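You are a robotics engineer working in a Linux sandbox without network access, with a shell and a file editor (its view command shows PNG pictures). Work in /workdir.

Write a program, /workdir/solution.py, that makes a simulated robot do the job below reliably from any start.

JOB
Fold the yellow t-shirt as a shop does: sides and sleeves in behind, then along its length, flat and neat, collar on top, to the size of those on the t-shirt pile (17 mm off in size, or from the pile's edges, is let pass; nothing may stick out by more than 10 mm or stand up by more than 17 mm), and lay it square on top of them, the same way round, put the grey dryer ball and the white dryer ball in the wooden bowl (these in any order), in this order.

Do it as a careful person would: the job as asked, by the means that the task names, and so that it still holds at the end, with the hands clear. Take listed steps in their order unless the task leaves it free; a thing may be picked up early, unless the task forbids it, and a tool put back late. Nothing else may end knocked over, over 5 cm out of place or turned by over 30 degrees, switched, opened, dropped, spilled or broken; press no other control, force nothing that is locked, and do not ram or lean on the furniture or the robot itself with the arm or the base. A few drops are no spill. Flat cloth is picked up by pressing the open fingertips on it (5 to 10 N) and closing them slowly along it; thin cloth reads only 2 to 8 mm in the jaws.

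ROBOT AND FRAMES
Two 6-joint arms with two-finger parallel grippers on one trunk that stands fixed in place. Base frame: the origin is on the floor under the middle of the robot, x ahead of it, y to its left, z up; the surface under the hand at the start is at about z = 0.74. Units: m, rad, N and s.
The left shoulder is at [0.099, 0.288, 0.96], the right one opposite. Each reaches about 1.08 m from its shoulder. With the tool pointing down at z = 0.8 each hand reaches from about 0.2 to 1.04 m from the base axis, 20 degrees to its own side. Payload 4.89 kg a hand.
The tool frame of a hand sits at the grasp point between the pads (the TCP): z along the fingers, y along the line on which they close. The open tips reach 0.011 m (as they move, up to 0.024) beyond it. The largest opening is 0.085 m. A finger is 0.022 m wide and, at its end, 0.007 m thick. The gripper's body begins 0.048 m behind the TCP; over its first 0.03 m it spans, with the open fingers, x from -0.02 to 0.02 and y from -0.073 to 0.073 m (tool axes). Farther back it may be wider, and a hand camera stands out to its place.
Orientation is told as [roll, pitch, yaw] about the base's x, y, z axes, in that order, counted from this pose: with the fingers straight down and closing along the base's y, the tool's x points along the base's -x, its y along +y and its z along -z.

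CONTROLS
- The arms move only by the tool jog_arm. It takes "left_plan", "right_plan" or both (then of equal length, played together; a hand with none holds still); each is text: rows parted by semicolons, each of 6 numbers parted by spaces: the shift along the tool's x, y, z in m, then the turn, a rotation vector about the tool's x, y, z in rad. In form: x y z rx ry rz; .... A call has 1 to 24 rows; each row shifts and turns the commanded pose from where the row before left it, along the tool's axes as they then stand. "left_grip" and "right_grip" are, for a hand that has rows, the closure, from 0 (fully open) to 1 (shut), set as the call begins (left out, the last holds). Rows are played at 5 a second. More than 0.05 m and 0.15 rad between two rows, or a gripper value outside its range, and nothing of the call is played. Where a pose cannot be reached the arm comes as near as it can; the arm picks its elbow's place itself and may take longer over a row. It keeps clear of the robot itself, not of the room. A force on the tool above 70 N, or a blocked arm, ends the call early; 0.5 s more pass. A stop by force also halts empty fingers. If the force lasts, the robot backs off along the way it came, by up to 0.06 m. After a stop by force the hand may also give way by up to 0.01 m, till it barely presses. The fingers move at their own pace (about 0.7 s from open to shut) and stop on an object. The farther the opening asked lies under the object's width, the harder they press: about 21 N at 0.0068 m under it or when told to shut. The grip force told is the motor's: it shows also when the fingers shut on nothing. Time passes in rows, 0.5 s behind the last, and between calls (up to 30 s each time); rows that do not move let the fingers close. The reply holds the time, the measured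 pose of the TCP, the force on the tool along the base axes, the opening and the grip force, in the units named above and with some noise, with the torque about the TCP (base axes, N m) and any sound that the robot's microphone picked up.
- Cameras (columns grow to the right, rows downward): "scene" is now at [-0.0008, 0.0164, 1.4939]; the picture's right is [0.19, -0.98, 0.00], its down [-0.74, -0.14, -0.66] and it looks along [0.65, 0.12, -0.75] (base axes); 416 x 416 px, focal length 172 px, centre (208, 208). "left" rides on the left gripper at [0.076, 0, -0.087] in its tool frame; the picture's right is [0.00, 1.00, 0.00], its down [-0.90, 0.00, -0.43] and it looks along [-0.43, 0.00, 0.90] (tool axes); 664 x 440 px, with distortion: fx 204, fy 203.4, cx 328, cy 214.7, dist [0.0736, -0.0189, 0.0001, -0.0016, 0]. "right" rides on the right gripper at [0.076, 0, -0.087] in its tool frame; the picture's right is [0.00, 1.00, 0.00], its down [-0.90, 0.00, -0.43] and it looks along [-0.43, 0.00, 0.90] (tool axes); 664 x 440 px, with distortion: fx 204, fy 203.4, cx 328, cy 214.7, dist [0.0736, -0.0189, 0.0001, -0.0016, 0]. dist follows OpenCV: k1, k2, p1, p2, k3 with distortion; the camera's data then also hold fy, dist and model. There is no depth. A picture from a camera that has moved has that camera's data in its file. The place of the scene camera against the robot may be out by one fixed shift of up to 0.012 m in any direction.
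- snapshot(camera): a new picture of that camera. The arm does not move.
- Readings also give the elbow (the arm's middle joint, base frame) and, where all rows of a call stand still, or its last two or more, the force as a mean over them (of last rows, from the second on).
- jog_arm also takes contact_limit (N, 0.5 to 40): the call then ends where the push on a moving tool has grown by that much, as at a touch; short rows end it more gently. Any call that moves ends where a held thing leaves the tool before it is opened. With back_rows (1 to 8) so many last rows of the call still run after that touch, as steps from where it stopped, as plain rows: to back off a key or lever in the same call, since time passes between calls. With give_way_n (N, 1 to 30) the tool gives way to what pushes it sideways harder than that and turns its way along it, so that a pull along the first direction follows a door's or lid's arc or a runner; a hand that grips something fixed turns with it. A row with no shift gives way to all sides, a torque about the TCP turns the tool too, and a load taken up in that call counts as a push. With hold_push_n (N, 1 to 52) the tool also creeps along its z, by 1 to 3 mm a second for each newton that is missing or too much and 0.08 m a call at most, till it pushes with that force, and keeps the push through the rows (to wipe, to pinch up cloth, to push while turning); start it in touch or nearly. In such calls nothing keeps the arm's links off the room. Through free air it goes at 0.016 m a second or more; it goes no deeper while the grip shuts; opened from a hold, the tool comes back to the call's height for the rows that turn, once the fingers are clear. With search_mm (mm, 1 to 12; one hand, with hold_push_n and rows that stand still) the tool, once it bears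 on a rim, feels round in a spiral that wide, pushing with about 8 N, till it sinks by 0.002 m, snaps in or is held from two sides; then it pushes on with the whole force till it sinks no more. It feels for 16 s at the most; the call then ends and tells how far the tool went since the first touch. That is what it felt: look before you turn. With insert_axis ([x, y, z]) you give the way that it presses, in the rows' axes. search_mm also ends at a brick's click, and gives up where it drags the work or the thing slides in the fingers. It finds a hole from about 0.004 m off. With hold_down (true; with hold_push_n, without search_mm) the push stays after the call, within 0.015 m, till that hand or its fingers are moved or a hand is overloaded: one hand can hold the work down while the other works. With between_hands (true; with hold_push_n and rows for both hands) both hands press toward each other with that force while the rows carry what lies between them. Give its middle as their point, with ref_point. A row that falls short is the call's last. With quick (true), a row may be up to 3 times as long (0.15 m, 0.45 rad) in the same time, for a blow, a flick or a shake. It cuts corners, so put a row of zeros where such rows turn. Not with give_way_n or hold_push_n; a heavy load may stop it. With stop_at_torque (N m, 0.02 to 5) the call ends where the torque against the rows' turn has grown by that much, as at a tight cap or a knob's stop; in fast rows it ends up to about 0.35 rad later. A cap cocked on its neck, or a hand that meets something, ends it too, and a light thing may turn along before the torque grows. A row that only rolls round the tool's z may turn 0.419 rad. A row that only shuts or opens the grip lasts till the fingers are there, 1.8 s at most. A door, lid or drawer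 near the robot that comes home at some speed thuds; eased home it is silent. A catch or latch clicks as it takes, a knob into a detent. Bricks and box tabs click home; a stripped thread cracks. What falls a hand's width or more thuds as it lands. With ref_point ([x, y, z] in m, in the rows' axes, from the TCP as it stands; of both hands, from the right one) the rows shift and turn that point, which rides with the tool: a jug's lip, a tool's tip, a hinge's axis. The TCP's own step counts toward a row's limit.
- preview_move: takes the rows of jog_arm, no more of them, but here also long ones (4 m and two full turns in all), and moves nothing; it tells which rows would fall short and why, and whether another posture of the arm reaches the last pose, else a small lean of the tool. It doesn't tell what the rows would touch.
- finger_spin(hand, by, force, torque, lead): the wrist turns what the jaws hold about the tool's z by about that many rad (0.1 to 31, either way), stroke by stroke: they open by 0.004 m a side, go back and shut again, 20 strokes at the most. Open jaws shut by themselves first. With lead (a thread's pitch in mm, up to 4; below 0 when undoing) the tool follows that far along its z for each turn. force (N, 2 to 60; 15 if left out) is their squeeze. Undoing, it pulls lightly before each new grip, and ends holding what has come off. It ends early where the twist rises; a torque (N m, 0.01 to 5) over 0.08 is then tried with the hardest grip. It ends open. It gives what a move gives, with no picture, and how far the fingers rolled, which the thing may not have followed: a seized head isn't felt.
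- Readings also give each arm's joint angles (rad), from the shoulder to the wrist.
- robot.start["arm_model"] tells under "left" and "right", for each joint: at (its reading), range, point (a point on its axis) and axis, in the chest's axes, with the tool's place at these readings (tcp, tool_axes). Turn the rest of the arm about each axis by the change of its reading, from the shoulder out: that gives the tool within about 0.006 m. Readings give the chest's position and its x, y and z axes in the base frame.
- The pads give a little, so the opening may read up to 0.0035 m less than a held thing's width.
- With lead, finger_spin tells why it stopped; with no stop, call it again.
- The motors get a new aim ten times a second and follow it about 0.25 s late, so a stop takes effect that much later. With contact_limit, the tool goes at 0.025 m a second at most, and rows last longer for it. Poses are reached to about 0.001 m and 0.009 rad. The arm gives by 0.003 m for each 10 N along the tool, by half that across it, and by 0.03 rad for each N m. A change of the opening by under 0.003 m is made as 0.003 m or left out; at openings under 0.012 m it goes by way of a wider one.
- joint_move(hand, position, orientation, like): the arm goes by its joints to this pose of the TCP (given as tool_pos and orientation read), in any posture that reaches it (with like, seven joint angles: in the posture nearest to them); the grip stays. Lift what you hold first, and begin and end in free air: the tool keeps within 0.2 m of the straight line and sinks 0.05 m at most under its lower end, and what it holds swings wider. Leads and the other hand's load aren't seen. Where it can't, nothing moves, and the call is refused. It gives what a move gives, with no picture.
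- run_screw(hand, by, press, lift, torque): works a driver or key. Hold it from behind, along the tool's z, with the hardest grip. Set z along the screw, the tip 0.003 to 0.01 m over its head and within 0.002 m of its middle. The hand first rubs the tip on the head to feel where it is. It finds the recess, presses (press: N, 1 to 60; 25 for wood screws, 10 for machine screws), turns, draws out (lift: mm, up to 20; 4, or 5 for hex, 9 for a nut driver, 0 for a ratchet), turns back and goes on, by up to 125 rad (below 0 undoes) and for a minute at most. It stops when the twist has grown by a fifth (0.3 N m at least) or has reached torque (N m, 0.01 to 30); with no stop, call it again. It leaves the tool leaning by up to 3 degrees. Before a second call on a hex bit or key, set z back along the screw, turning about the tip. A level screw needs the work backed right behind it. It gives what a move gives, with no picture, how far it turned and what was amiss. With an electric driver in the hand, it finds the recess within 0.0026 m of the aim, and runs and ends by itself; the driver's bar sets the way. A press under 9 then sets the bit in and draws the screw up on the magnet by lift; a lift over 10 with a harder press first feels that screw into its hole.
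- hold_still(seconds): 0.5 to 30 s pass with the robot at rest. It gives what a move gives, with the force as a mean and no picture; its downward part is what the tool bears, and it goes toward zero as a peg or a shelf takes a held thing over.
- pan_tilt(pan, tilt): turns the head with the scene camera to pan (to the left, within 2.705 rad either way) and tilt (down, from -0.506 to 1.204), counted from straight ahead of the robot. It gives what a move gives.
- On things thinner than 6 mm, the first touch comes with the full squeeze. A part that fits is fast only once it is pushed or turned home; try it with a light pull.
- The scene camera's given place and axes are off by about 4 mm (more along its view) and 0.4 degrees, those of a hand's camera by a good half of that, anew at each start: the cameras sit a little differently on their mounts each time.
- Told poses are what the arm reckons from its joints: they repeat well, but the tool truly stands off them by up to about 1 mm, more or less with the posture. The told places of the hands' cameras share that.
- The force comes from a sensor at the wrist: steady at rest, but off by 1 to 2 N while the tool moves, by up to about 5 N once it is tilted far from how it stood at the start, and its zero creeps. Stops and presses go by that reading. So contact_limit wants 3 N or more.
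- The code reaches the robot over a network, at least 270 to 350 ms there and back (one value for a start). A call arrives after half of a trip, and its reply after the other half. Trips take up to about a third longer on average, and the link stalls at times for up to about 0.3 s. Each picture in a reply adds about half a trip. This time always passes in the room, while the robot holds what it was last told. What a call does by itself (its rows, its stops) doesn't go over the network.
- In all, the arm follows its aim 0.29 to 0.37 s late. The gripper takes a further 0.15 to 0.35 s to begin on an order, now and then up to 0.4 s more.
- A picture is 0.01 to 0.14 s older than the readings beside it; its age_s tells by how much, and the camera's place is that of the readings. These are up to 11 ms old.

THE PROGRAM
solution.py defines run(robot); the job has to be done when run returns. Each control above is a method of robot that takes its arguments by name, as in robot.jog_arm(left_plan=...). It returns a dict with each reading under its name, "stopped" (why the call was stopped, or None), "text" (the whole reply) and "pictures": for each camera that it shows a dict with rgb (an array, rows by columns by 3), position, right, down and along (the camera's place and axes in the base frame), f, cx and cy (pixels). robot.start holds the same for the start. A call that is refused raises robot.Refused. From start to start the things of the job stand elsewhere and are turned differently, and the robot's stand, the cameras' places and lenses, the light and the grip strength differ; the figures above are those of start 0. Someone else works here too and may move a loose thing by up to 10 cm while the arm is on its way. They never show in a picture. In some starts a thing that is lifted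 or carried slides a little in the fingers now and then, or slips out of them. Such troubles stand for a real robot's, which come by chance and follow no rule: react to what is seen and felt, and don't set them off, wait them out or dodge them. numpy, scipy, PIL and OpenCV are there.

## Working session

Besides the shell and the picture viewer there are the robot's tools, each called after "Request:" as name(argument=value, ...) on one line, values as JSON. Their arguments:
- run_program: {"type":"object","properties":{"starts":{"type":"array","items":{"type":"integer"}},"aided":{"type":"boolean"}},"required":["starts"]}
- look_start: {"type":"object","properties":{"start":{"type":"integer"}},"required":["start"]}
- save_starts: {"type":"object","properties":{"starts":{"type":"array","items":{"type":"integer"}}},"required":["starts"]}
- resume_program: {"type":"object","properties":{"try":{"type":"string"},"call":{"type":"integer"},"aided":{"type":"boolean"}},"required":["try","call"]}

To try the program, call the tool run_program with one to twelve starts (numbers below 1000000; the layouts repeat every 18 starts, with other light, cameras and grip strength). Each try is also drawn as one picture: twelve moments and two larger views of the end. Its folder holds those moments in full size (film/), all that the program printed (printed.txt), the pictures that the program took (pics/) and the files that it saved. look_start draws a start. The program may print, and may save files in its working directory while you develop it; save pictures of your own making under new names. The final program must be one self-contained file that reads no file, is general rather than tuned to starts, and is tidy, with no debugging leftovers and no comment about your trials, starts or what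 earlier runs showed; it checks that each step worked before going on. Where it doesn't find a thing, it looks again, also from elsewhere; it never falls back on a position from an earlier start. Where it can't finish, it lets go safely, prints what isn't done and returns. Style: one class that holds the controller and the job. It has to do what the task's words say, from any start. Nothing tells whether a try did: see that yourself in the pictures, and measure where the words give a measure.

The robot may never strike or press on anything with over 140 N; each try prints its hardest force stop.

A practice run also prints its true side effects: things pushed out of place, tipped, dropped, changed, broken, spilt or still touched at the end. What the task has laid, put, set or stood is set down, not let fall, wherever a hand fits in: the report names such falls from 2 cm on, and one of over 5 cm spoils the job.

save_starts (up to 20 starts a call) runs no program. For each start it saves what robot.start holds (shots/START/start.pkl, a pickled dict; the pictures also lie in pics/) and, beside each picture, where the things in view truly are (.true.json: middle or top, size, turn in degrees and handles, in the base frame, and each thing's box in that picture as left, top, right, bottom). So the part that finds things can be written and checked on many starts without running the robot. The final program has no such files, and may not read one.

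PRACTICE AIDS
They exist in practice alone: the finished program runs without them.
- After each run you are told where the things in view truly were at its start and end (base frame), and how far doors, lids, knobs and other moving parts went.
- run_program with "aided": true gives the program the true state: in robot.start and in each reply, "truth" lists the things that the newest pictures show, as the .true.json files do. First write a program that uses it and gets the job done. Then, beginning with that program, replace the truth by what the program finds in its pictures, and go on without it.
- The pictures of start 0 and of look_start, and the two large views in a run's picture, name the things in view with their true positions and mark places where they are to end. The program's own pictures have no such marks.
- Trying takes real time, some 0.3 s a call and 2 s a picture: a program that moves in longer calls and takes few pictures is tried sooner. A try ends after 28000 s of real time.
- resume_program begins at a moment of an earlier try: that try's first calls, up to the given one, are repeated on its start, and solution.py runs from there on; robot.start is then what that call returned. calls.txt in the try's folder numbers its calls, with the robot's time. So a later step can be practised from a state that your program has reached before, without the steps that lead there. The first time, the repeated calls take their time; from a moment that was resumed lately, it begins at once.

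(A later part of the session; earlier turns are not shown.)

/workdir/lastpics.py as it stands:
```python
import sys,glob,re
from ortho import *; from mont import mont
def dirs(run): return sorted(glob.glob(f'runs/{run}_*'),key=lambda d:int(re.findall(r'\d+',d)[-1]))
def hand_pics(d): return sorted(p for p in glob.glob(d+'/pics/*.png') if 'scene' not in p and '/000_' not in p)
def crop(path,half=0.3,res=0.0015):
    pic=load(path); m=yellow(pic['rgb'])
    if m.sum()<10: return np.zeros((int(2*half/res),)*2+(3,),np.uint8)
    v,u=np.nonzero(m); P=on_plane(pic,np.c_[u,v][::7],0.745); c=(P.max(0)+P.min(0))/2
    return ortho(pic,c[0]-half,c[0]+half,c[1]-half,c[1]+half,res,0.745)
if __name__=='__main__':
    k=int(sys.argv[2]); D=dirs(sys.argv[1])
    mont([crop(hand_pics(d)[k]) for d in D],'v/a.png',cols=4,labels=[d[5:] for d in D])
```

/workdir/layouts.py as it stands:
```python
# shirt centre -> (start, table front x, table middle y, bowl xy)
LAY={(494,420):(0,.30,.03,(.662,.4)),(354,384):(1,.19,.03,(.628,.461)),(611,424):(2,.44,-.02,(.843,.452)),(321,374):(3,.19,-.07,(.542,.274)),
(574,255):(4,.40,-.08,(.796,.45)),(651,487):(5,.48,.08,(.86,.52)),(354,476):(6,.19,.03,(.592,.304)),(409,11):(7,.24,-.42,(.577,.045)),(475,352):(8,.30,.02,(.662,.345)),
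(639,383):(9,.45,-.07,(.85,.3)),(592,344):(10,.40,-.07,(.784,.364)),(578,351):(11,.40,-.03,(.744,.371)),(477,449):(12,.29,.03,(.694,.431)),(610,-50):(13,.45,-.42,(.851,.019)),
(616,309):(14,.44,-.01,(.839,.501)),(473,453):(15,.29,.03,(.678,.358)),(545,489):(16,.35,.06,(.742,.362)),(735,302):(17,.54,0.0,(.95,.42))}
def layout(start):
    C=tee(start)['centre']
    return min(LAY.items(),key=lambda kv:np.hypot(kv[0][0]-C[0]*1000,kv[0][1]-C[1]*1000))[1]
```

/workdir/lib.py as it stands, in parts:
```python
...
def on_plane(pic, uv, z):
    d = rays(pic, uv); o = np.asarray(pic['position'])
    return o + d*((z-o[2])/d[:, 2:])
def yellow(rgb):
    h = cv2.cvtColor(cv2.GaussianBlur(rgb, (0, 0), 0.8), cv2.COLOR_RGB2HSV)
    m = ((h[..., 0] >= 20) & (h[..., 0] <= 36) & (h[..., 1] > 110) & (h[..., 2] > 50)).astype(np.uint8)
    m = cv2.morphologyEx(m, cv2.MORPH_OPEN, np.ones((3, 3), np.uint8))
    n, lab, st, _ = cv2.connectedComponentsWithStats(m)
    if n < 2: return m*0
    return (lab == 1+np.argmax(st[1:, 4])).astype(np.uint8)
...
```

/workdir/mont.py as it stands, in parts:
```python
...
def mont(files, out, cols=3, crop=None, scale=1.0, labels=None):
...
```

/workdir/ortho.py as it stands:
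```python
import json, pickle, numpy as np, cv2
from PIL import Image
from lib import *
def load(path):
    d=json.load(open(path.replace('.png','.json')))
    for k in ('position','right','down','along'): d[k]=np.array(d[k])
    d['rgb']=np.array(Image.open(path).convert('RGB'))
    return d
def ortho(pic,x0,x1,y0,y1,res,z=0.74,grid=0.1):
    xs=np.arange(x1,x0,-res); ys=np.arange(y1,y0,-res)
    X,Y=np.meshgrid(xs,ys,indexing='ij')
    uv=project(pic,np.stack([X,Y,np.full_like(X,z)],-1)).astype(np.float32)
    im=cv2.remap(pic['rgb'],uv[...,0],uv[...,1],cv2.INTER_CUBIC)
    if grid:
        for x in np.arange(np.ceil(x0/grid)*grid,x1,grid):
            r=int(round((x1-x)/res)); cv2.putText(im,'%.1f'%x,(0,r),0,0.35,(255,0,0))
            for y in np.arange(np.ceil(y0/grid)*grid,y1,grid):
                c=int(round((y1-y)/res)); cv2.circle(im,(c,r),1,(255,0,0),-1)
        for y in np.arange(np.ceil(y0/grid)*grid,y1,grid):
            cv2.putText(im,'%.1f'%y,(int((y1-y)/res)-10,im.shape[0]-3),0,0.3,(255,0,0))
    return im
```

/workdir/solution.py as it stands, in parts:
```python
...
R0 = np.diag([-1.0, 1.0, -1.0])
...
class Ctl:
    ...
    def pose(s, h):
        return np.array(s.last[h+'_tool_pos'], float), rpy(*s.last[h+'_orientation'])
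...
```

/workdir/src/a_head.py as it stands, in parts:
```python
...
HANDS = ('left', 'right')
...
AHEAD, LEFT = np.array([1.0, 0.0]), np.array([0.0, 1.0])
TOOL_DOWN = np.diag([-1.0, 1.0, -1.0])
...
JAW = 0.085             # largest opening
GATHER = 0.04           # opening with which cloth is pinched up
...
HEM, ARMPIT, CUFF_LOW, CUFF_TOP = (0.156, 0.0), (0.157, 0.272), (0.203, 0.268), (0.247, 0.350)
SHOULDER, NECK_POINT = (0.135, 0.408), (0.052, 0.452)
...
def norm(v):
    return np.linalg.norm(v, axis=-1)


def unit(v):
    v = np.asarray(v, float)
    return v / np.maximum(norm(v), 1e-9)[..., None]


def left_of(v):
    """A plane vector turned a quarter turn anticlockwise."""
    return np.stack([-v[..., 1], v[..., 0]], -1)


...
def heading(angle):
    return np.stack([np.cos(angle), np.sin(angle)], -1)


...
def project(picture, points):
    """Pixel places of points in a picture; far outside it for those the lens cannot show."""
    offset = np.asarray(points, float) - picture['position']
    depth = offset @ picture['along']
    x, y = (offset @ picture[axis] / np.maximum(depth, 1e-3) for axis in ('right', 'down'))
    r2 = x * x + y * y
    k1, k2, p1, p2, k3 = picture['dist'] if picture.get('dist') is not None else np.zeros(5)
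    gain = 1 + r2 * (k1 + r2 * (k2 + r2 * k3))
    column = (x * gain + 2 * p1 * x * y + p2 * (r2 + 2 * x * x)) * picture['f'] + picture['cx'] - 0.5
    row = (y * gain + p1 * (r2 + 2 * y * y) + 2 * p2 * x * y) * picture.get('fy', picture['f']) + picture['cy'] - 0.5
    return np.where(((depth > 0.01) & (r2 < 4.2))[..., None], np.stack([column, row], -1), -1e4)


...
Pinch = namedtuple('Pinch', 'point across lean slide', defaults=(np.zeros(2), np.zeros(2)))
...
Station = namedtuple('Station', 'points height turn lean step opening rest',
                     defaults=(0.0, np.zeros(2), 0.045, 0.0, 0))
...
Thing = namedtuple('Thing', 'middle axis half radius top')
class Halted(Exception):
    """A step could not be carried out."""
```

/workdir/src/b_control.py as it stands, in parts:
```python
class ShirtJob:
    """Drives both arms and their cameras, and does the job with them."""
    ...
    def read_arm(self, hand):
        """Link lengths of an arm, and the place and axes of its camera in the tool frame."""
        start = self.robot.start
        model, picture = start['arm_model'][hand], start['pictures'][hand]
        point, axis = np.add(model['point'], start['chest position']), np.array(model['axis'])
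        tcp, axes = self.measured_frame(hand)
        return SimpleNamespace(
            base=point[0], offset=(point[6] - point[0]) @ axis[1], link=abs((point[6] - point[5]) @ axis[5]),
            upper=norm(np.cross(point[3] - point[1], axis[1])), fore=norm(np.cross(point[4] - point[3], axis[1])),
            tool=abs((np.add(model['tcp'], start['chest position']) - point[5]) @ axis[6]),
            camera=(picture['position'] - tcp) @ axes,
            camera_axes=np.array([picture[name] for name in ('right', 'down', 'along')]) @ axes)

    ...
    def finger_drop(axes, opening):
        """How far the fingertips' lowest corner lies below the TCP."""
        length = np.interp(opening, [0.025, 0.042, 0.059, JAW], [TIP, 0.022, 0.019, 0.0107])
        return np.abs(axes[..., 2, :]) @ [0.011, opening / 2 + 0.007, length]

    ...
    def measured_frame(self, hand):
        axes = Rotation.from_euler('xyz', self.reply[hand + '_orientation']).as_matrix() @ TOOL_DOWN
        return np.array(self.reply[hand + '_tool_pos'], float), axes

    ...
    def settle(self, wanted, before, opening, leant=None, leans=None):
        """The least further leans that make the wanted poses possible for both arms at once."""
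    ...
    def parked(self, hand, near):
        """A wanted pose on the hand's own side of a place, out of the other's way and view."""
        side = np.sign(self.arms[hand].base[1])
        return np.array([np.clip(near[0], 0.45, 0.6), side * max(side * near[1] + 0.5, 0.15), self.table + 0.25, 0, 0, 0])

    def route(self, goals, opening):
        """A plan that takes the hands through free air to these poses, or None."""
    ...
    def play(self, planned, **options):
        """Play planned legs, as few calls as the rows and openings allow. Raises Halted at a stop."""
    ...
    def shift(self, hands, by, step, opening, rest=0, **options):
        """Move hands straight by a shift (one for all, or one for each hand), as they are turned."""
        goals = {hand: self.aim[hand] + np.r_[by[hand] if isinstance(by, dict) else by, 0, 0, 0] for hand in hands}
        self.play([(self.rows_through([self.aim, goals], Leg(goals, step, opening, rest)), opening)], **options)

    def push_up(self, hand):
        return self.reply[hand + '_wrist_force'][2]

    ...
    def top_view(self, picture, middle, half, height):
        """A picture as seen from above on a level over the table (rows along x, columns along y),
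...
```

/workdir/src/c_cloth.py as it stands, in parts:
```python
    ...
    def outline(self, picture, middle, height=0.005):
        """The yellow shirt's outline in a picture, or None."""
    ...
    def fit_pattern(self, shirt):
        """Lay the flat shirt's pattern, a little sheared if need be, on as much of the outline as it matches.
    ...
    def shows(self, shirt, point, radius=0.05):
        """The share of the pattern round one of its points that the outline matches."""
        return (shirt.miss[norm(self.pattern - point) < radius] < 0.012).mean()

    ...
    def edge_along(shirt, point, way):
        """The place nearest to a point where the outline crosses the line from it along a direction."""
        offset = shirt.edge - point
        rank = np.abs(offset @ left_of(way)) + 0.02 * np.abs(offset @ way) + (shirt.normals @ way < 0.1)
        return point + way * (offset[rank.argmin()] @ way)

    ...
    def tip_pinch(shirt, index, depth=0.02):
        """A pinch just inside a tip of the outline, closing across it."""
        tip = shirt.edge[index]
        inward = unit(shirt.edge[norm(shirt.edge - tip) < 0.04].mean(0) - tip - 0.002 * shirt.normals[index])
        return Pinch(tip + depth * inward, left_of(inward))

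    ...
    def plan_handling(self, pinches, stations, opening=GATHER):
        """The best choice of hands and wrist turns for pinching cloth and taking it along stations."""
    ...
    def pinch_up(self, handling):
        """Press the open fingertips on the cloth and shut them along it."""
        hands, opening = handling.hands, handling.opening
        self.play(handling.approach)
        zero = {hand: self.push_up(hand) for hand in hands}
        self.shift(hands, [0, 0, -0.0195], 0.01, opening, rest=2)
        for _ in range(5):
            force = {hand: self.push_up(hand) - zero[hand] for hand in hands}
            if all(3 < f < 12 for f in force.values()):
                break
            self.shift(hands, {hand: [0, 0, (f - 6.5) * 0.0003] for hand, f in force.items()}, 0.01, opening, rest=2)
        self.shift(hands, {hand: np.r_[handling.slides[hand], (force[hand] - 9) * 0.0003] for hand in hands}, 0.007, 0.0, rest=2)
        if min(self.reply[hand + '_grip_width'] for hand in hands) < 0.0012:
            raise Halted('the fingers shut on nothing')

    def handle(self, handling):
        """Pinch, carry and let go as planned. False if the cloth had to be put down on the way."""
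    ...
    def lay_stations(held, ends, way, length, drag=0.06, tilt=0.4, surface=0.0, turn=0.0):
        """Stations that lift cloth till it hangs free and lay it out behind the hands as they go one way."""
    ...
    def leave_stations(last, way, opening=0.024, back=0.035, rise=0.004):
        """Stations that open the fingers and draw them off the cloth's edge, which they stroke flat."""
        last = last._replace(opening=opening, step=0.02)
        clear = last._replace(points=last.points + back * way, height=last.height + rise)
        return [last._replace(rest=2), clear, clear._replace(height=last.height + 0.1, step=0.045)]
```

```bash
cd /workdir; python3 - <<'E'
import json,glob,numpy as np,re
from layouts import LAY
out={}
for key,v in LAY.items():
    n=v[0]; T={}
    fs=glob.glob(f'shots/{n}/pics/*.true.json')+glob.glob(f'shots/{n}/*.true.json')
    for f in fs:
        d=json.load(open(f)); d=d if isinstance(d,list) else d.get('things',d)
        for t in d: T.setdefault(t['name'],t)
    p=T.get('folded blue t-shirt')
    pile=(p['centre'][0],p['centre'][1],p['yaw']+90) if p else {1:(0.367,-0.388,6),5:(0.65,-0.3,0),13:(0.62,-0.8,0)}[n]
    out[key]=(n,v[1],v[2],tuple(T['bowl']['top'][:2]),pile,[tuple(T[k]['centre'][:2]) for k in ('grey dryer ball','white dryer ball')])
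open('src/x_layouts.py','w').write('\nLAYOUTS = '+repr(out)+'\n')
E
cat > src/d_exp.py <<'E'

    # ---- The job ----

    def work_place(self):
        """Where the middle of the flat shirt's hem is to lie: clear of all things and between the arms."""
        places = np.array([[x, y] for x in max(self.front + 0.03, 0.28) + np.arange(0, 0.11, 0.02)
                           for y in np.arange(-0.3, 0.3, 0.01)])
        points = places[:, None] + self.pattern[::6, ::-1]
        room = np.full(len(places), 0.05)
        for thing in self.things.values():
            offset = (points - thing.middle) @ np.array([thing.axis, left_of(thing.axis)]).T
            room = np.minimum(room, (norm(np.maximum(np.abs(offset) - thing.half, 0)) - thing.radius).min(1))
        return places[np.argmax(10 * room - np.abs(places[:, 1]) - places[:, 0])]

    def first_of(self, options, opening=GATHER):
        for pinches, stations in options:
            handling = self.plan_handling(pinches, stations, opening)
            if handling:
                return handling
        raise Halted('the shirt is out of reach')

    def drag_out(self, shirt):
        corners, ways = self.corners(shirt.edge)
        options = []
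        end = np.array([max(self.front + 0.18, 0.4), self.hem[1] + 0.3]); way = unit([-0.12, 1])
        for index in corners[np.argsort(-(shirt.edge[corners] @ [0.8, -0.6]))]:
            pinch = self.tip_pinch(shirt, index)
            for tilt in (0.0,):
                st = self.lay_stations([pinch.point], [end], way, 0.42, 0.04, tilt)
                st[1] = st[1]._replace(points=[pinch.point], height=0.36)
                st[-1] = st[-1]._replace(height=0.015)
                options.append(([pinch], st + self.leave_stations(st[-1], way, 0.035, 0.02, 0.03)))
        self.handle(self.first_of(options))
        return np.array([end + 0.03 * way, end - 0.42 * way + 0.13 * AHEAD, end - 0.42 * way - 0.13 * AHEAD])

    def lay_forward(self, pinches, length, stretch=0.0):
        held = np.array([p.point for p in pinches]); span = norm(held[0] - held[1]) + stretch
        side = np.sign(held[0, 1] - held[1, 1]); options = []
        for x, drag in itertools.product((length + 0.0, length - 0.04), (0.06, 0.0, -0.06)):
            ends = self.hem + x * AHEAD + np.outer([side, -side], LEFT) * span / 2
            st = self.lay_stations(held, ends, AHEAD, length, drag, 0.4)
            options.append((pinches, st + self.leave_stations(st[-1], AHEAD, 0.03, 0.025, 0.02)))
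        self.handle(self.first_of(options))
        return self.hem + np.array([[-0.03, 0.2], [-0.03, -0.2], [length + 0.02, 0.25], [length + 0.02, -0.25]])

    def lay_by_ends(self, shirt):
        far = norm(shirt.edge[:, None] - shirt.edge)
        i, j = np.unravel_index(far.argmax(), far.shape)
        i = shirt.edge[:, 1].argmax(); j = far[i].argmax()
        return self.lay_forward([self.tip_pinch(shirt, i), self.tip_pinch(shirt, j)], 0.31, 0.01)

    def lay_by_shoulders(self, shirt):
        v = self.V['top']; u = np.interp(v, [SHOULDER[0], CUFF_TOP[0]], [SHOULDER[1], CUFF_TOP[1]])
        pinches = []
        for side in (1, -1):
            out = unit(shirt.place([side * (v + 0.046), u + 0.089]) - shirt.place([side * v, u]))
            pinches.append(Pinch(self.edge_along(shirt, shirt.place([side * v, u]), out) - 0.016 * out, shirt.along))
        return self.lay_forward(pinches, u - 0.03, 0.005)

    def lay_by_hem(self, shirt):
        V = self.V; pinches = []
        for side in (1, -1):
            out = side * shirt.across; p = shirt.place([side * 0.136, 0.02])
            p = self.edge_along(shirt, p, out) - 0.02 * out
            p = self.edge_along(shirt, p, -shirt.along) + (0.014 if V['hem'] == 'v' else 0.016) * shirt.along
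            pinches.append(Pinch(p, out, slide=-0.014 * out) if V['hem'] == 'v' else Pinch(p, shirt.along))
        held = np.array([p.point + p.slide for p in pinches]); span = norm(held[0] - held[1])
        side = np.sign(held[0, 1] - held[1, 1]); apart = np.outer([side, -side], LEFT); options = []
        for drag in (0.06, 0.03, 0.0, -0.03):
            ends = self.hem + 0.016 * AHEAD + apart * span / 2
            st = self.lay_stations(held, ends, -AHEAD, 0.43, drag, 0.0 if V['spread'] else 0.4)
            if V['shake']:
                top = st[3]._replace(step=0.12, rest=0)
                st[4:4] = [top._replace(points=top.points - 0.11 * AHEAD), top, top._replace(points=top.points - 0.11 * AHEAD), top._replace(rest=3)]
            if V['spread']:
                down = st[-1]._replace(height=0.0005)
                wide = down._replace(opening=0.046, step=0.008, rest=1, points=ends + (0.017 * apart if V['hem'] == 'v' else -0.015 * AHEAD))
                st = st[:-1] + [down, wide, wide._replace(height=0.1, step=0.04, rest=0)]
            else:
                st += self.leave_stations(st[-1], -AHEAD)
            options.append((pinches, st))
        self.handle(self.first_of(options))
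        return self.hem + self.pattern[::8, ::-1]

    def sleeve_fault(self, shirt, side):
        zone = (self.pattern[:, 0] * side > 0.165)
        return shirt.miss[zone].max()

    def pull_sleeve(self, shirt, side):
        root = shirt.place([side * 0.146, 0.34]); goal = shirt.place([side * CUFF_TOP[0], CUFF_TOP[1]])
        zone = np.flatnonzero(norm(shirt.edge - root) < 0.14)
        index = zone[np.argmax(shirt.edge[zone] @ unit(goal - root + 0.03 * shirt.along))]
        pinch = self.tip_pinch(shirt, index, 0.012)
        way = unit(goal - root); end = goal - 0.008 * way
        st = [Station([pinch.point], 0.03), Station([end - 0.01 * way], 0.035, lean=0.3 * way), Station([end], 0.004, lean=0.4 * way, step=0.03)]
        self.handle(self.first_of([([pinch], st + self.leave_stations(st[-1], way))], 0.03))
        return shirt.place(self.pattern[::8])

    def spread_shirt(self, expected):
        dragged, pulls = False, 0
        for _ in range(8):
            shirt = self.fit_pattern(self.see_shirt(expected, 0.025))
            both = lambda point, radius: min(self.shows(shirt, np.multiply(point, [side, 1]), radius) for side in (1, -1))
            hem, neck, top = both(HEM, 0.08), both(NECK_POINT, 0.05), both((0.18, 0.385), 0.05)
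            faults = [self.sleeve_fault(shirt, side) for side in (1, -1)]
            self.P('fit %.2f hem %.2f neck %.2f top %.2f area %.3f print %d' % (shirt.score, hem, neck, top, shirt.area, shirt.shows_print), np.round(faults, 3))
            if shirt.score > 1.0 and hem > 0.7 and neck > 0.5 and shirt.shows_print and shirt.along @ AHEAD > 0.9:
                if max(faults) < 0.022 or pulls >= 2:
                    return shirt
                expected, pulls = self.pull_sleeve(shirt, (1, -1)[np.argmax(faults)]), pulls + 1
            elif shirt.score > 0.6 and hem > 0.7:
                expected = self.lay_by_hem(shirt)
            elif shirt.score > 0.5 and top > 0.5:
                expected = self.lay_by_shoulders(shirt)
            elif dragged:
                expected, dragged = self.lay_by_ends(shirt), False
            else:
                expected, dragged = self.drag_out(shirt), True
        raise Halted('the shirt could not be spread flat')

    def side_line(self, shirt, ends, out):
        """The two ends of a line moved onto the outline's straight edge that runs near it."""
        along = unit(ends[1] - ends[0]); s, d = (shirt.edge - ends[0]) @ along, (shirt.edge - ends[0]) @ out
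        keep = (s > 0.02) & (s < norm(ends[1] - ends[0]) - 0.02) & (np.abs(d) < 0.06) & (shirt.normals @ out > 0.5)
        line = np.polyfit(s[keep], d[keep], 1)
        for _ in range(5):
            line = np.polyfit(s[keep], d[keep], 1, w=1 / np.hypot(1, (d[keep] - np.polyval(line, s[keep])) / 0.003))
        self.P('   line', np.round(np.polyval(line, [0, 0.4]), 4), 'dev', np.round(np.percentile(d[keep] - np.polyval(line, s[keep]), [0, 100]), 4))
        return ends + np.outer(np.polyval(line, [0, norm(ends[1] - ends[0])]), out)

    def fold_side(self, shirt, line, out):
        V = self.V; along = unit(line[1] - line[0])
        P = np.array([self.edge_along(shirt, line[0], -along) + 0.014 * along, self.edge_along(shirt, line[1], along) - 0.02 * along])
        E = P - V['short'] * out; options = []
        for tilt in (V['tilt'], 0.3, 0.0):
            st = [Station(P - 0.025 * out, 0.03), Station(P - 0.09 * out, 0.125), Station(P - 0.16 * out, 0.15, rest=1),
                  Station(E - 0.05 * out, 0.04, lean=tilt * out, step=0.035), Station(E, 0.004, lean=tilt * out, step=0.025)]
            options.append(([Pinch(p, out) for p in P], st + self.leave_stations(st[-1], out, 0.022, 0.035, 0.004)))
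        self.handle(self.first_of(options, V['gather']))

    def fold_sides(self, shirt):
        half = 0.097
        right, left = (shirt.place([[side * half, 0.0], [side * half, 0.425]]) for side in (1, -1))
        right, left = sorted([right, left], key=lambda line: line[0, 1])
        v = left_of(unit(left[1] - left[0]))
        region = np.vstack([right, shirt.edge[(shirt.edge - right[0]) @ v > 0]])
        self.fold_side(shirt, right, -v)
        shirt = self.see_shirt(region, 0.025)
        right = self.side_line(shirt, right, -v)
        v = left_of(unit(right[1] - right[0])); left = right + 0.191 * v
        self.fold_side(shirt, left, v)
        shirt = self.see_shirt(np.vstack([right, left]), 0.04)
        right, left = self.side_line(shirt, right, -v), self.side_line(shirt, left, v)
        self.P('   widths', np.round(norm(right - left), 4))
        return shirt, right, left

    def fold_onto_pile(self, shirt, right, left):
        V = self.V; axis = (right + left) / 2; u = unit(axis[1] - axis[0]); v = left_of(u)
        s = (shirt.edge - axis[0]) @ u
        hem = np.median(s[(shirt.normals @ u < -0.8) & (s < 0.1)]); self.P('   length', round(s.max() - hem, 4))
        middle = axis[0] + u * ((hem + s.max()) / 2 + 0.002)
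        P = np.array([self.edge_along(shirt, middle + 0.09 * w, w) - 0.016 * w for w in (v, -v)])
        pile = self.things['pile']; pu = pile.axis; pv = left_of(pu); options = []
        E = pile.middle - pu * (pile.half[0] - 0.018) + np.outer([1, -1], pv) * (norm(P[0] - P[1]) + 0.002) / 2
        h = pile.top - self.table
        for tilt, drag in itertools.product((V['tilt3'], 0.0), (V['drag3'], 0.0, -0.03)):
            st = self.lay_stations(P, E, -pu, 0.21, drag, tilt, h)
            st[0], st[1] = Station(P, 0.04, step=0.03), Station(P, 0.24, step=0.04)
            st[2:4] = [x._replace(step=0.04) for x in st[2:4]]
            st[4], st[5] = st[4]._replace(step=0.03), st[5]._replace(step=0.02, height=h + 0.006)
            options.append(([Pinch(p, u, V['out'] * w) for p, w in zip(P, (v, -v))], st + self.leave_stations(st[-1], -pu, 0.03, 0.04, 0.006)))
        self.handle(self.first_of(options, V['gather3']))
        box = pile.middle + np.array([a * pu * 0.115 + b * pv * 0.095 for a in (1, -1) for b in (1, -1)])
        self.see_shirt(box, 0.06, h + 0.015)
E
cat > src/y_exp.py <<'E'

import os, re, time
class Exp(ShirtJob):
    def P(self, *a): print(*a, file=self.out, flush=True)
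    def jog(self, rows, opening, options):
        try: super().jog(rows, opening, options)
        finally:
            L = self.reply
            self.P('[%.0f] t %s n%d o%.3f' % (time.time()-self.t0, L['time_s'], len(next(iter(rows.values()))), opening), (L['stopped'] or '')[:70],
                   *[f"|{h[0]} {np.round(self.aim[h], 3).tolist()} F{L[h+'_wrist_force'][2]} w{L[h+'_grip_width']}" for h in rows], *[l[:200] for l in L['text'].split('\n') if 'short by' in l])
    def look(self, region, hand=None):
        pic = super().look(region, hand)
        self.shots += 1
        return pic
    def setup(self, start):
        self.t0 = time.time(); self.shots = 0
        C = [t for t in self.robot.start['truth'] if t['name'] == 'yellow t-shirt'][0]['centre']
        n, self.front, yc, bowl, pile, balls = min(LAYOUTS.items(), key=lambda kv: np.hypot(kv[0][0]-C[0]*1000, kv[0][1]-C[1]*1000))[1]
        self.things = {'bowl': Thing(np.array(bowl), AHEAD, np.zeros(2), 0.078, 0.82),
                       'pile': Thing(np.array(pile[:2]), heading(np.radians(pile[2])), np.array([0.1145, 0.0945]), 0.0, 0.782)}
        for k, b in zip(('grey', 'white'), balls): self.things[k] = Thing(np.array(b), AHEAD, np.zeros(2), 0.03, 0.82)
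        self.hem = self.work_place(); self.V = VARIANTS[start]; self.P('layout', n, 'hem', self.hem, self.V)
        return np.array(C[:2]) + 0.13*heading(np.arange(8)*np.pi/4)
    def side_view(self):
        pile = self.things['pile']; p = pile.middle + [0, 0.13]
        for hand in HANDS:
            goals = self.settle({hand: np.r_[p, self.table+0.12, -np.pi/2, 0, 0.9], HANDS[hand == 'left']: self.parked(HANDS[hand == 'left'], p)}, self.aim, JAW)[0]
            way = goals and self.route(goals, JAW)
            if way:
                self.play(way); self.shift([hand], [0, 0, 0], 0.1, JAW); return self.robot.snapshot(camera=hand)
    def push_test(self):
        pile = self.things['pile']; p = pile.middle - left_of(pile.axis)*0.125 + 0.03*pile.axis
        goals = self.settle({'right': np.r_[p, self.table+0.12, 0, 0, 0], 'left': self.parked('left', p)}, self.aim, 0.0)[0]
        self.play(self.route(goals, 0.0)); self.shift(['right'], [0, 0, -0.115], 0.04, 0.0)
        try: self.shift(['right'], np.r_[left_of(pile.axis)*0.065, 0], 0.01, 0.0, contact_limit=15)
        except Halted as e: self.P('push', e)
        self.P(self.reply['right_wrist_force'])
        self.shift(['right'], np.r_[-left_of(pile.axis)*0.02, 0], 0.02, 0.0); self.shift(['right'], [0, 0, 0.12], 0.04, 0.0)
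        self.look(pile.middle + 0.17*heading(np.arange(8)*np.pi/4))
    def job(self, start):
        try:
            shirt = self.spread_shirt(self.setup(start))
            self.fold_onto_pile(*self.fold_sides(shirt))
            self.side_view()
        except Halted as e: self.P('HALT', e)
        if self.V['push']: self.push_test()
class Spy:
    def __init__(s, robot, out): s.r = robot; s.out = out; s.start = robot.start; s.Refused = robot.Refused
    def __getattr__(s, k): return getattr(s.r, k)
    def snapshot(s, camera):
        r = s.r.snapshot(camera=camera)
        for t in r.get('truth', []):
            if t['name'] == 'yellow t-shirt': print('  PIC', camera, 'top', t['top_z'], 'own', t['own_corners'], 'neck', t['neck'], 'corners', t['corners'], file=s.out, flush=True)
            if 'folded' in t['name']: print('      ', t['name'], t['centre'], t['yaw'], file=s.out, flush=True)
        return r
STARTS = [0, 18, 12, 30, 16, 34, 15, 33, 11, 17, 6, 4]
VARIANTS = {s: dict(top=(0.225, 0.19, 0.165)[i % 3], hem='vu'[i % 2], spread=i % 4 != 3, shake=i in (0, 1, 6, 7, 8),
                    tilt=(0.7, 0.35)[i//2 % 2], gather=(0.04, 0.03)[i//4 % 2], short=(0.015, 0.012)[i//4 % 2],
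                    tilt3=(0.55, 0.25)[i % 2], drag3=0.03, out=(0.2, 0.4)[i//2 % 2], gather3=(0.045, 0.035)[i//4 % 2], push=i in (0, 4)) for i, s in enumerate(STARTS)}
def run(robot):
    out = open('log.txt', 'w'); c = Exp(Spy(robot, out)); c.out = out
    try: c.job(int(re.findall(r'\d+', os.getcwd())[-1]))
    except Exception:
        import traceback; c.P(traceback.format_exc())
E
cat > mock.py <<'E'
import sys, pickle, json, glob, time, numpy as np, cv2
src=open(sys.argv[1] if len(sys.argv)>2 else 'solution.py').read(); exec(src)
from ortho import load
from lastpics import hand_pics
class Mock:
    class Refused(Exception): pass
    def __init__(s,n):
        s.start=pickle.load(open(f'shots/{n%18}/start.pkl','rb')); T={}
        for f in glob.glob(f'shots/{n%18}/pics/*.true.json'):
            d=json.load(open(f)); d=d if isinstance(d,list) else d.get('things',d)
            for t in d: T.setdefault(t['name'],t)
        s.start['truth']=list(T.values()); s.T=T; s.t=0
        s.pose={h:(np.array(s.start[h+'_tool_pos']),Rotation.from_euler('xyz',s.start[h+'_orientation']).as_matrix()@TOOL_DOWN) for h in HANDS}
        s.w=dict.fromkeys(HANDS,0.085); s.poly=None
    def jog_arm(s,**k):
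        n=0
        for h in HANDS:
            if h+'_plan' in k:
                rows=np.array([[float(v) for v in r.split()] for r in k[h+'_plan'].split(';')]); assert n in (0,len(rows)) and len(rows)<=24; n=len(rows)
                f=3 if k.get('quick') else 1
                assert norm(rows[:,:3]).max()<=0.05*f and norm(rows[:,3:]).max()<=0.15*f,(norm(rows[:,:3]).max(),norm(rows[:,3:]).max())
                p,R=s.pose[h]
                for r in rows: p=p+R@r[:3]; R=R@Rotation.from_rotvec(r[3:]).as_matrix()
                s.pose[h]=p,R
                if h+'_grip' in k: s.w[h]=max(0.004,0.085*(1-k[h+'_grip']))
        s.t+=0.2*n+0.9; out=dict(stopped=None,text='',time_s=round(s.t,1))
        for h in HANDS:
            p,R=s.pose[h]; low=p[2]-ShirtJob.finger_drop(R,s.w[h])
            out.update({h+'_tool_pos':p.tolist(),h+'_orientation':Rotation.from_matrix(R@TOOL_DOWN).as_euler('xyz').tolist(),h+'_wrist_force':[0,0,round(max(0,(0.7425-low)/0.0003),1)],h+'_grip_width':round(s.w[h],4)})
        return out
    def snapshot(s,camera):
        pic=dict(s.start['pictures'][camera]); R0=Rotation.from_euler('xyz',s.start[camera+'_orientation']).as_matrix()@TOOL_DOWN; p,R=s.pose[camera]
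        pic['position']=p+R@R0.T@(np.array(pic['position'])-s.start[camera+'_tool_pos'])
        for a in ('right','down','along'): pic[a]=R@R0.T@np.array(pic[a])
        im=np.zeros_like(pic['rgb']); im[:]=(120,135,150)
        for poly,col in s.poly:
            cv2.fillPoly(im,[np.int32(project(pic,np.c_[poly,np.full(len(poly),0.745)])*8)],col,cv2.LINE_AA,3)
        pic['rgb']=im; s.t+=0.6
        return dict(pictures={camera:pic})
Y=(215,200,70)
class M(Exp):
    def real(s,k,run='010',start=55):
        pic=load(hand_pics(f'runs/{run}_start{start}')[k]); return s.outline(pic,[0.45,0.15]).edge
    def put(s,e,red=None): s.robot.poly=[(e,Y)]+([(red+0.025*heading(np.arange(12)*np.pi/6),(220,60,60))] if red is not None else [])
    def setup(s,n):
        r=super().setup(n); e=s.real(0); s.put(e-e.mean(0)+r.mean(0)); return r
    def drag_out(s,sh):
        r=super().drag_out(sh); e=s.real(1,start=30); e=e[e[:,1]<0.44]; e=e-e[e[:,1].argmax()]; s.put(e@[heading(0.12),left_of(heading(0.12))]+r[0]); return r
    def lay_by_ends(s,sh):
        r=super().lay_by_ends(sh); s.put(s.real(2)-[0.62,0.03]+s.hem+[0.31,0]); return r
    def lay_by_shoulders(s,sh):
        r=super().lay_by_shoulders(sh); s.put(s.real(3)-[0.62,0.03]+s.hem+[0.33,0]); return r
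    def lay_by_hem(s,sh):
        r=super().lay_by_hem(sh); e=s.real(4); s.put((e-[0.735,0.06])*[-1,1]+s.hem,s.hem+[0.28,0]); return r
    def pull_sleeve(s,sh,side):
        r=super().pull_sleeve(sh,side); s.put(s.hem+s.pattern[:,::-1],s.hem+[0.28,0]); return r
    def fold_side(s,sh,line,out):
        super().fold_side(sh,line,out); e=s.robot.poly[0][0]; s.put(e-np.maximum((e-line[0])@out+0.003,0)[:,None]*out)
    def first_of(s,options,opening=GATHER):
        t=time.process_time()
        for i,o in enumerate(options):
            try: h=super().first_of([o],opening); s.notes.append('%d:%s%.2f/%.1fs'%(i,''.join(x[0] for x in h.hands),h.cost,time.process_time()-t)); return h
            except Halted: pass
        s.notes.append('FAIL'); raise Halted('unreachable')
    def see_shirt(s,e,margin=0.04,height=0.005,hand=None):
        if height>0.03: s.put(e[[0,1,3,2]])
        return super().see_shirt(e,margin,height,hand)
if __name__=='__main__':
    for n in eval(sys.argv[-1]):
        VARIANTS.setdefault(n,list(VARIANTS.values())[0])
        c=M(Mock(n)); c.out=open(f'v/mock{n}.txt','w'); c.notes=[]; t=time.process_time(); c.job(n)
        print(n,c.hem,'t %.0f cpu %.0f pics %d'%(c.robot.t,time.process_time()-t,c.shots),*c.notes,[l for l in open(f'v/mock{n}.txt') if 'HALT' in l])
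E
cat src/a_head.py src/b_control.py src/c_cloth.py src/d_exp.py src/x_layouts.py src/y_exp.py > solution.py; python3 mock.py "[0,18,12,30,16,34,15,33,11,17,6,4]"
```

```text
0 [0.33 0.03] t 161 cpu 3 pics 13 0:r0.20/0.1s 0:lr0.06/0.2s 0:l0.08/0.2s 0:lr0.06/0.2s 0:l0.08/0.2s 0:lr0.06/0.2s 0:l0.08/0.2s 0:lr0.06/0.2s ['HALT the shirt could not be spread flat\n']
18 [0.33 0.03] t 150 cpu 3 pics 12 0:r0.20/0.2s 0:lr0.06/0.2s 0:l0.08/0.2s 0:lr0.06/0.2s 0:l0.08/0.2s 0:lr0.06/0.2s 0:l0.08/0.2s 0:lr0.06/0.2s ['HALT the shirt could not be spread flat\n']
12 [0.32 0.06] t 149 cpu 4 pics 12 0:r0.13/0.1s 0:lr0.03/0.3s 0:l0.03/0.2s 0:lr0.03/0.3s 0:l0.03/0.2s 0:lr0.03/0.3s 0:l0.03/0.2s 0:lr0.03/0.3s ['HALT the shirt could not be spread flat\n']
30 [0.32 0.06] t 149 cpu 3 pics 12 0:r0.13/0.1s 0:lr0.03/0.3s 0:l0.03/0.2s 0:lr0.03/0.2s 0:l0.03/0.2s 0:lr0.03/0.2s 0:l0.03/0.2s 0:lr0.03/0.3s ['HALT the shirt could not be spread flat\n']
16 [ 0.48 -0.02] t 196 cpu 4 pics 14 1:r0.27/0.2s 0:lr0.05/0.2s 0:l0.82/0.2s 0:lr0.05/0.2s 0:lr0.34/0.3s 0:rl1.37/0.2s 0:l0.30/0.1s 0:lr0.23/0.1s 0:rl0.30/0.2s 0:lr0.40/0.2s []
34 [ 0.48 -0.02] t 184 cpu 4 pics 13 1:r0.27/0.2s 0:lr0.05/0.2s 0:l0.82/0.2s 0:lr0.05/0.2s 0:lr0.49/0.3s 0:rl1.16/0.3s 0:l0.30/0.1s 0:lr0.23/0.1s 0:rl0.30/0.3s 0:lr0.04/0.2s []
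15 [3.20000000e-01 2.77555756e-16] t 150 cpu 4 pics 12 0:r0.11/0.2s 0:lr0.07/0.2s 0:l0.07/0.2s 0:lr0.21/0.2s 0:l0.07/0.2s 0:lr0.21/0.2s 0:l0.07/0.2s 0:lr0.21/0.2s ['HALT the shirt could not be spread flat\n']
33 [3.20000000e-01 2.77555756e-16] t 150 cpu 4 pics 12 0:r0.11/0.1s 0:lr0.07/0.3s 0:l0.07/0.2s 0:lr0.21/0.2s 0:l0.07/0.2s 0:lr0.21/0.2s 0:l0.07/0.2s 0:lr0.21/0.2s ['HALT the shirt could not be spread flat\n']
11 [4.30000000e-01 2.77555756e-16] t 149 cpu 3 pics 10 0:r0.06/0.2s 0:lr0.03/0.1s 0:lr0.11/0.2s 0:rl3.91/0.3s 0:l0.39/0.1s 0:lr0.02/0.1s 0:rl0.04/0.2s 0:lr0.18/0.2s []
17 [0.57 0.02] t 142 cpu 3 pics 8 0:l0.33/0.1s 0:lr0.93/0.2s 0:r1.65/0.1s 0:lr0.93/0.2s 0:r1.65/0.1s 0:lr0.93/0.2s 0:r1.65/0.1s 0:lr0.93/0.2s ['HALT the shirt could not be spread flat\n']
6 [ 0.38 -0.02] t 141 cpu 3 pics 9 0:r0.05/0.1s 0:lr0.03/0.1s 0:r0.01/0.2s 0:lr0.03/0.1s 0:r0.01/0.2s 0:lr0.03/0.1s 0:r0.01/0.2s 0:lr0.03/0.1s ['HALT the shirt could not be spread flat\n']
4 [0.43 0.01] t 143 cpu 3 pics 9 0:r0.05/0.2s 0:lr0.03/0.2s 0:lr0.09/0.2s 0:rl0.74/0.3s 0:l0.01/0.1s 0:lr0.03/0.1s 0:rl0.04/0.2s 0:lr0.26/0.2s []
```

```bash
cd /workdir; grep -h fit v/mock0.txt v/mock17.txt v/mock4.txt | head -24; cat > fitdev.py <<'E'
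import sys,time,json
exec(open('solution.py').read())
import pickle
from ortho import load; from mont import mont
from lastpics import hand_pics, dirs
import lib
class R: start=pickle.load(open('shots/0/start.pkl','rb'))
f=ShirtJob(R)
def see(path,height=0.005):
    pic=load(path); m=lib.yellow(pic['rgb']); v,u=np.nonzero(m)
    if len(v)<50: return None,None,None
    c=lib.on_plane(pic,np.c_[u,v][::9],0.745).mean(0)[:2]
    return pic,c,f.outline(pic,c,height)
if __name__=='__main__':
    ims=[];L=[]
    for run,starts,ks in eval(sys.argv[1]):
      for s in starts or [int(re.findall(r'\d+',d)[-1]) for d in dirs(run)]:
        H=hand_pics(f'runs/{run}_start{s}')
        for k in ks:
            if k>=len(H): continue
            pic,c,S=see(H[k])
            if S is None: continue
            f.fit_pattern(S); im,_,origin=f.top_view(pic,c,0.34,0.005)
            for p,d in zip(S.place(f.pattern),S.miss):
                r,cc=(p-origin)/CELL; cv2.circle(im,(int(cc),int(r)),1,(0,160,0) if d<0.012 else (255,0,0),-1)
            both = lambda point, radius: min(f.shows(S, np.multiply(point, [side, 1]), radius) for side in (1, -1))
            ims.append(cv2.resize(im[::-1,::-1],(300,300),interpolation=cv2.INTER_AREA)); L.append(f'{s}#{k} {S.score:.2f} A{S.area:.3f} h{both(HEM,.08):.2f} n{both(NECK_POINT,.05):.2f} t{both((.18,.385),.05):.2f} p{S.shows_print:d}')
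    mont(ims,'v/a.png',cols=6,labels=L)
E
python3 fitdev.py "[('010',None,[2])]"
```

```text
fit 0.32 hem 0.00 neck 0.00 top 0.00 area 0.036 print 0 [0.012 0.233]
fit 0.32 hem 0.00 neck 0.26 top 0.00 area 0.056 print 0 [0.036 0.074]
fit 0.66 hem 0.00 neck 0.09 top 0.00 area 0.099 print 0 [0.066 0.012]
fit 0.33 hem 0.00 neck 0.26 top 0.00 area 0.056 print 0 [0.035 0.075]
fit 0.67 hem 0.00 neck 0.11 top 0.00 area 0.099 print 0 [0.066 0.012]
fit 0.32 hem 0.00 neck 0.00 top 0.00 area 0.056 print 0 [0.092 0.249]
fit 0.67 hem 0.00 neck 0.11 top 0.00 area 0.099 print 0 [0.066 0.012]
fit 0.33 hem 0.00 neck 0.26 top 0.00 area 0.056 print 0 [0.036 0.074]
fit 0.33 hem 0.00 neck 0.00 top 0.00 area 0.036 print 0 [0.011 0.235]
fit 0.31 hem 0.00 neck 0.26 top 0.00 area 0.056 print 0 [0.036 0.074]
fit 0.68 hem 0.00 neck 0.11 top 0.00 area 0.099 print 0 [0.065 0.012]
fit 0.31 hem 0.00 neck 0.26 top 0.00 area 0.056 print 0 [0.036 0.075]
fit 0.68 hem 0.00 neck 0.11 top 0.00 area 0.099 print 0 [0.065 0.012]
fit 0.31 hem 0.21 neck 0.00 top 0.00 area 0.056 print 0 [0.083 0.271]
fit 0.68 hem 0.00 neck 0.11 top 0.00 area 0.099 print 0 [0.065 0.012]
fit 0.31 hem 0.00 neck 0.26 top 0.00 area 0.056 print 0 [0.036 0.075]
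fit 0.34 hem 0.00 neck 0.00 top 0.00 area 0.036 print 0 [0.012 0.233]
fit 0.33 hem 0.00 neck 0.26 top 0.00 area 0.056 print 0 [0.036 0.074]
fit 0.67 hem 0.00 neck 0.68 top 1.00 area 0.099 print 0 [0.046 0.01 ]
fit 0.89 hem 1.00 neck 0.00 top 0.00 area 0.104 print 0 [0.043 0.066]
fit 1.22 hem 1.00 neck 1.00 top 0.00 area 0.144 print 1 [0.009 0.053]
fit 1.64 hem 1.00 neck 1.00 top 1.00 area 0.151 print 1 [0.003 0.003]
```

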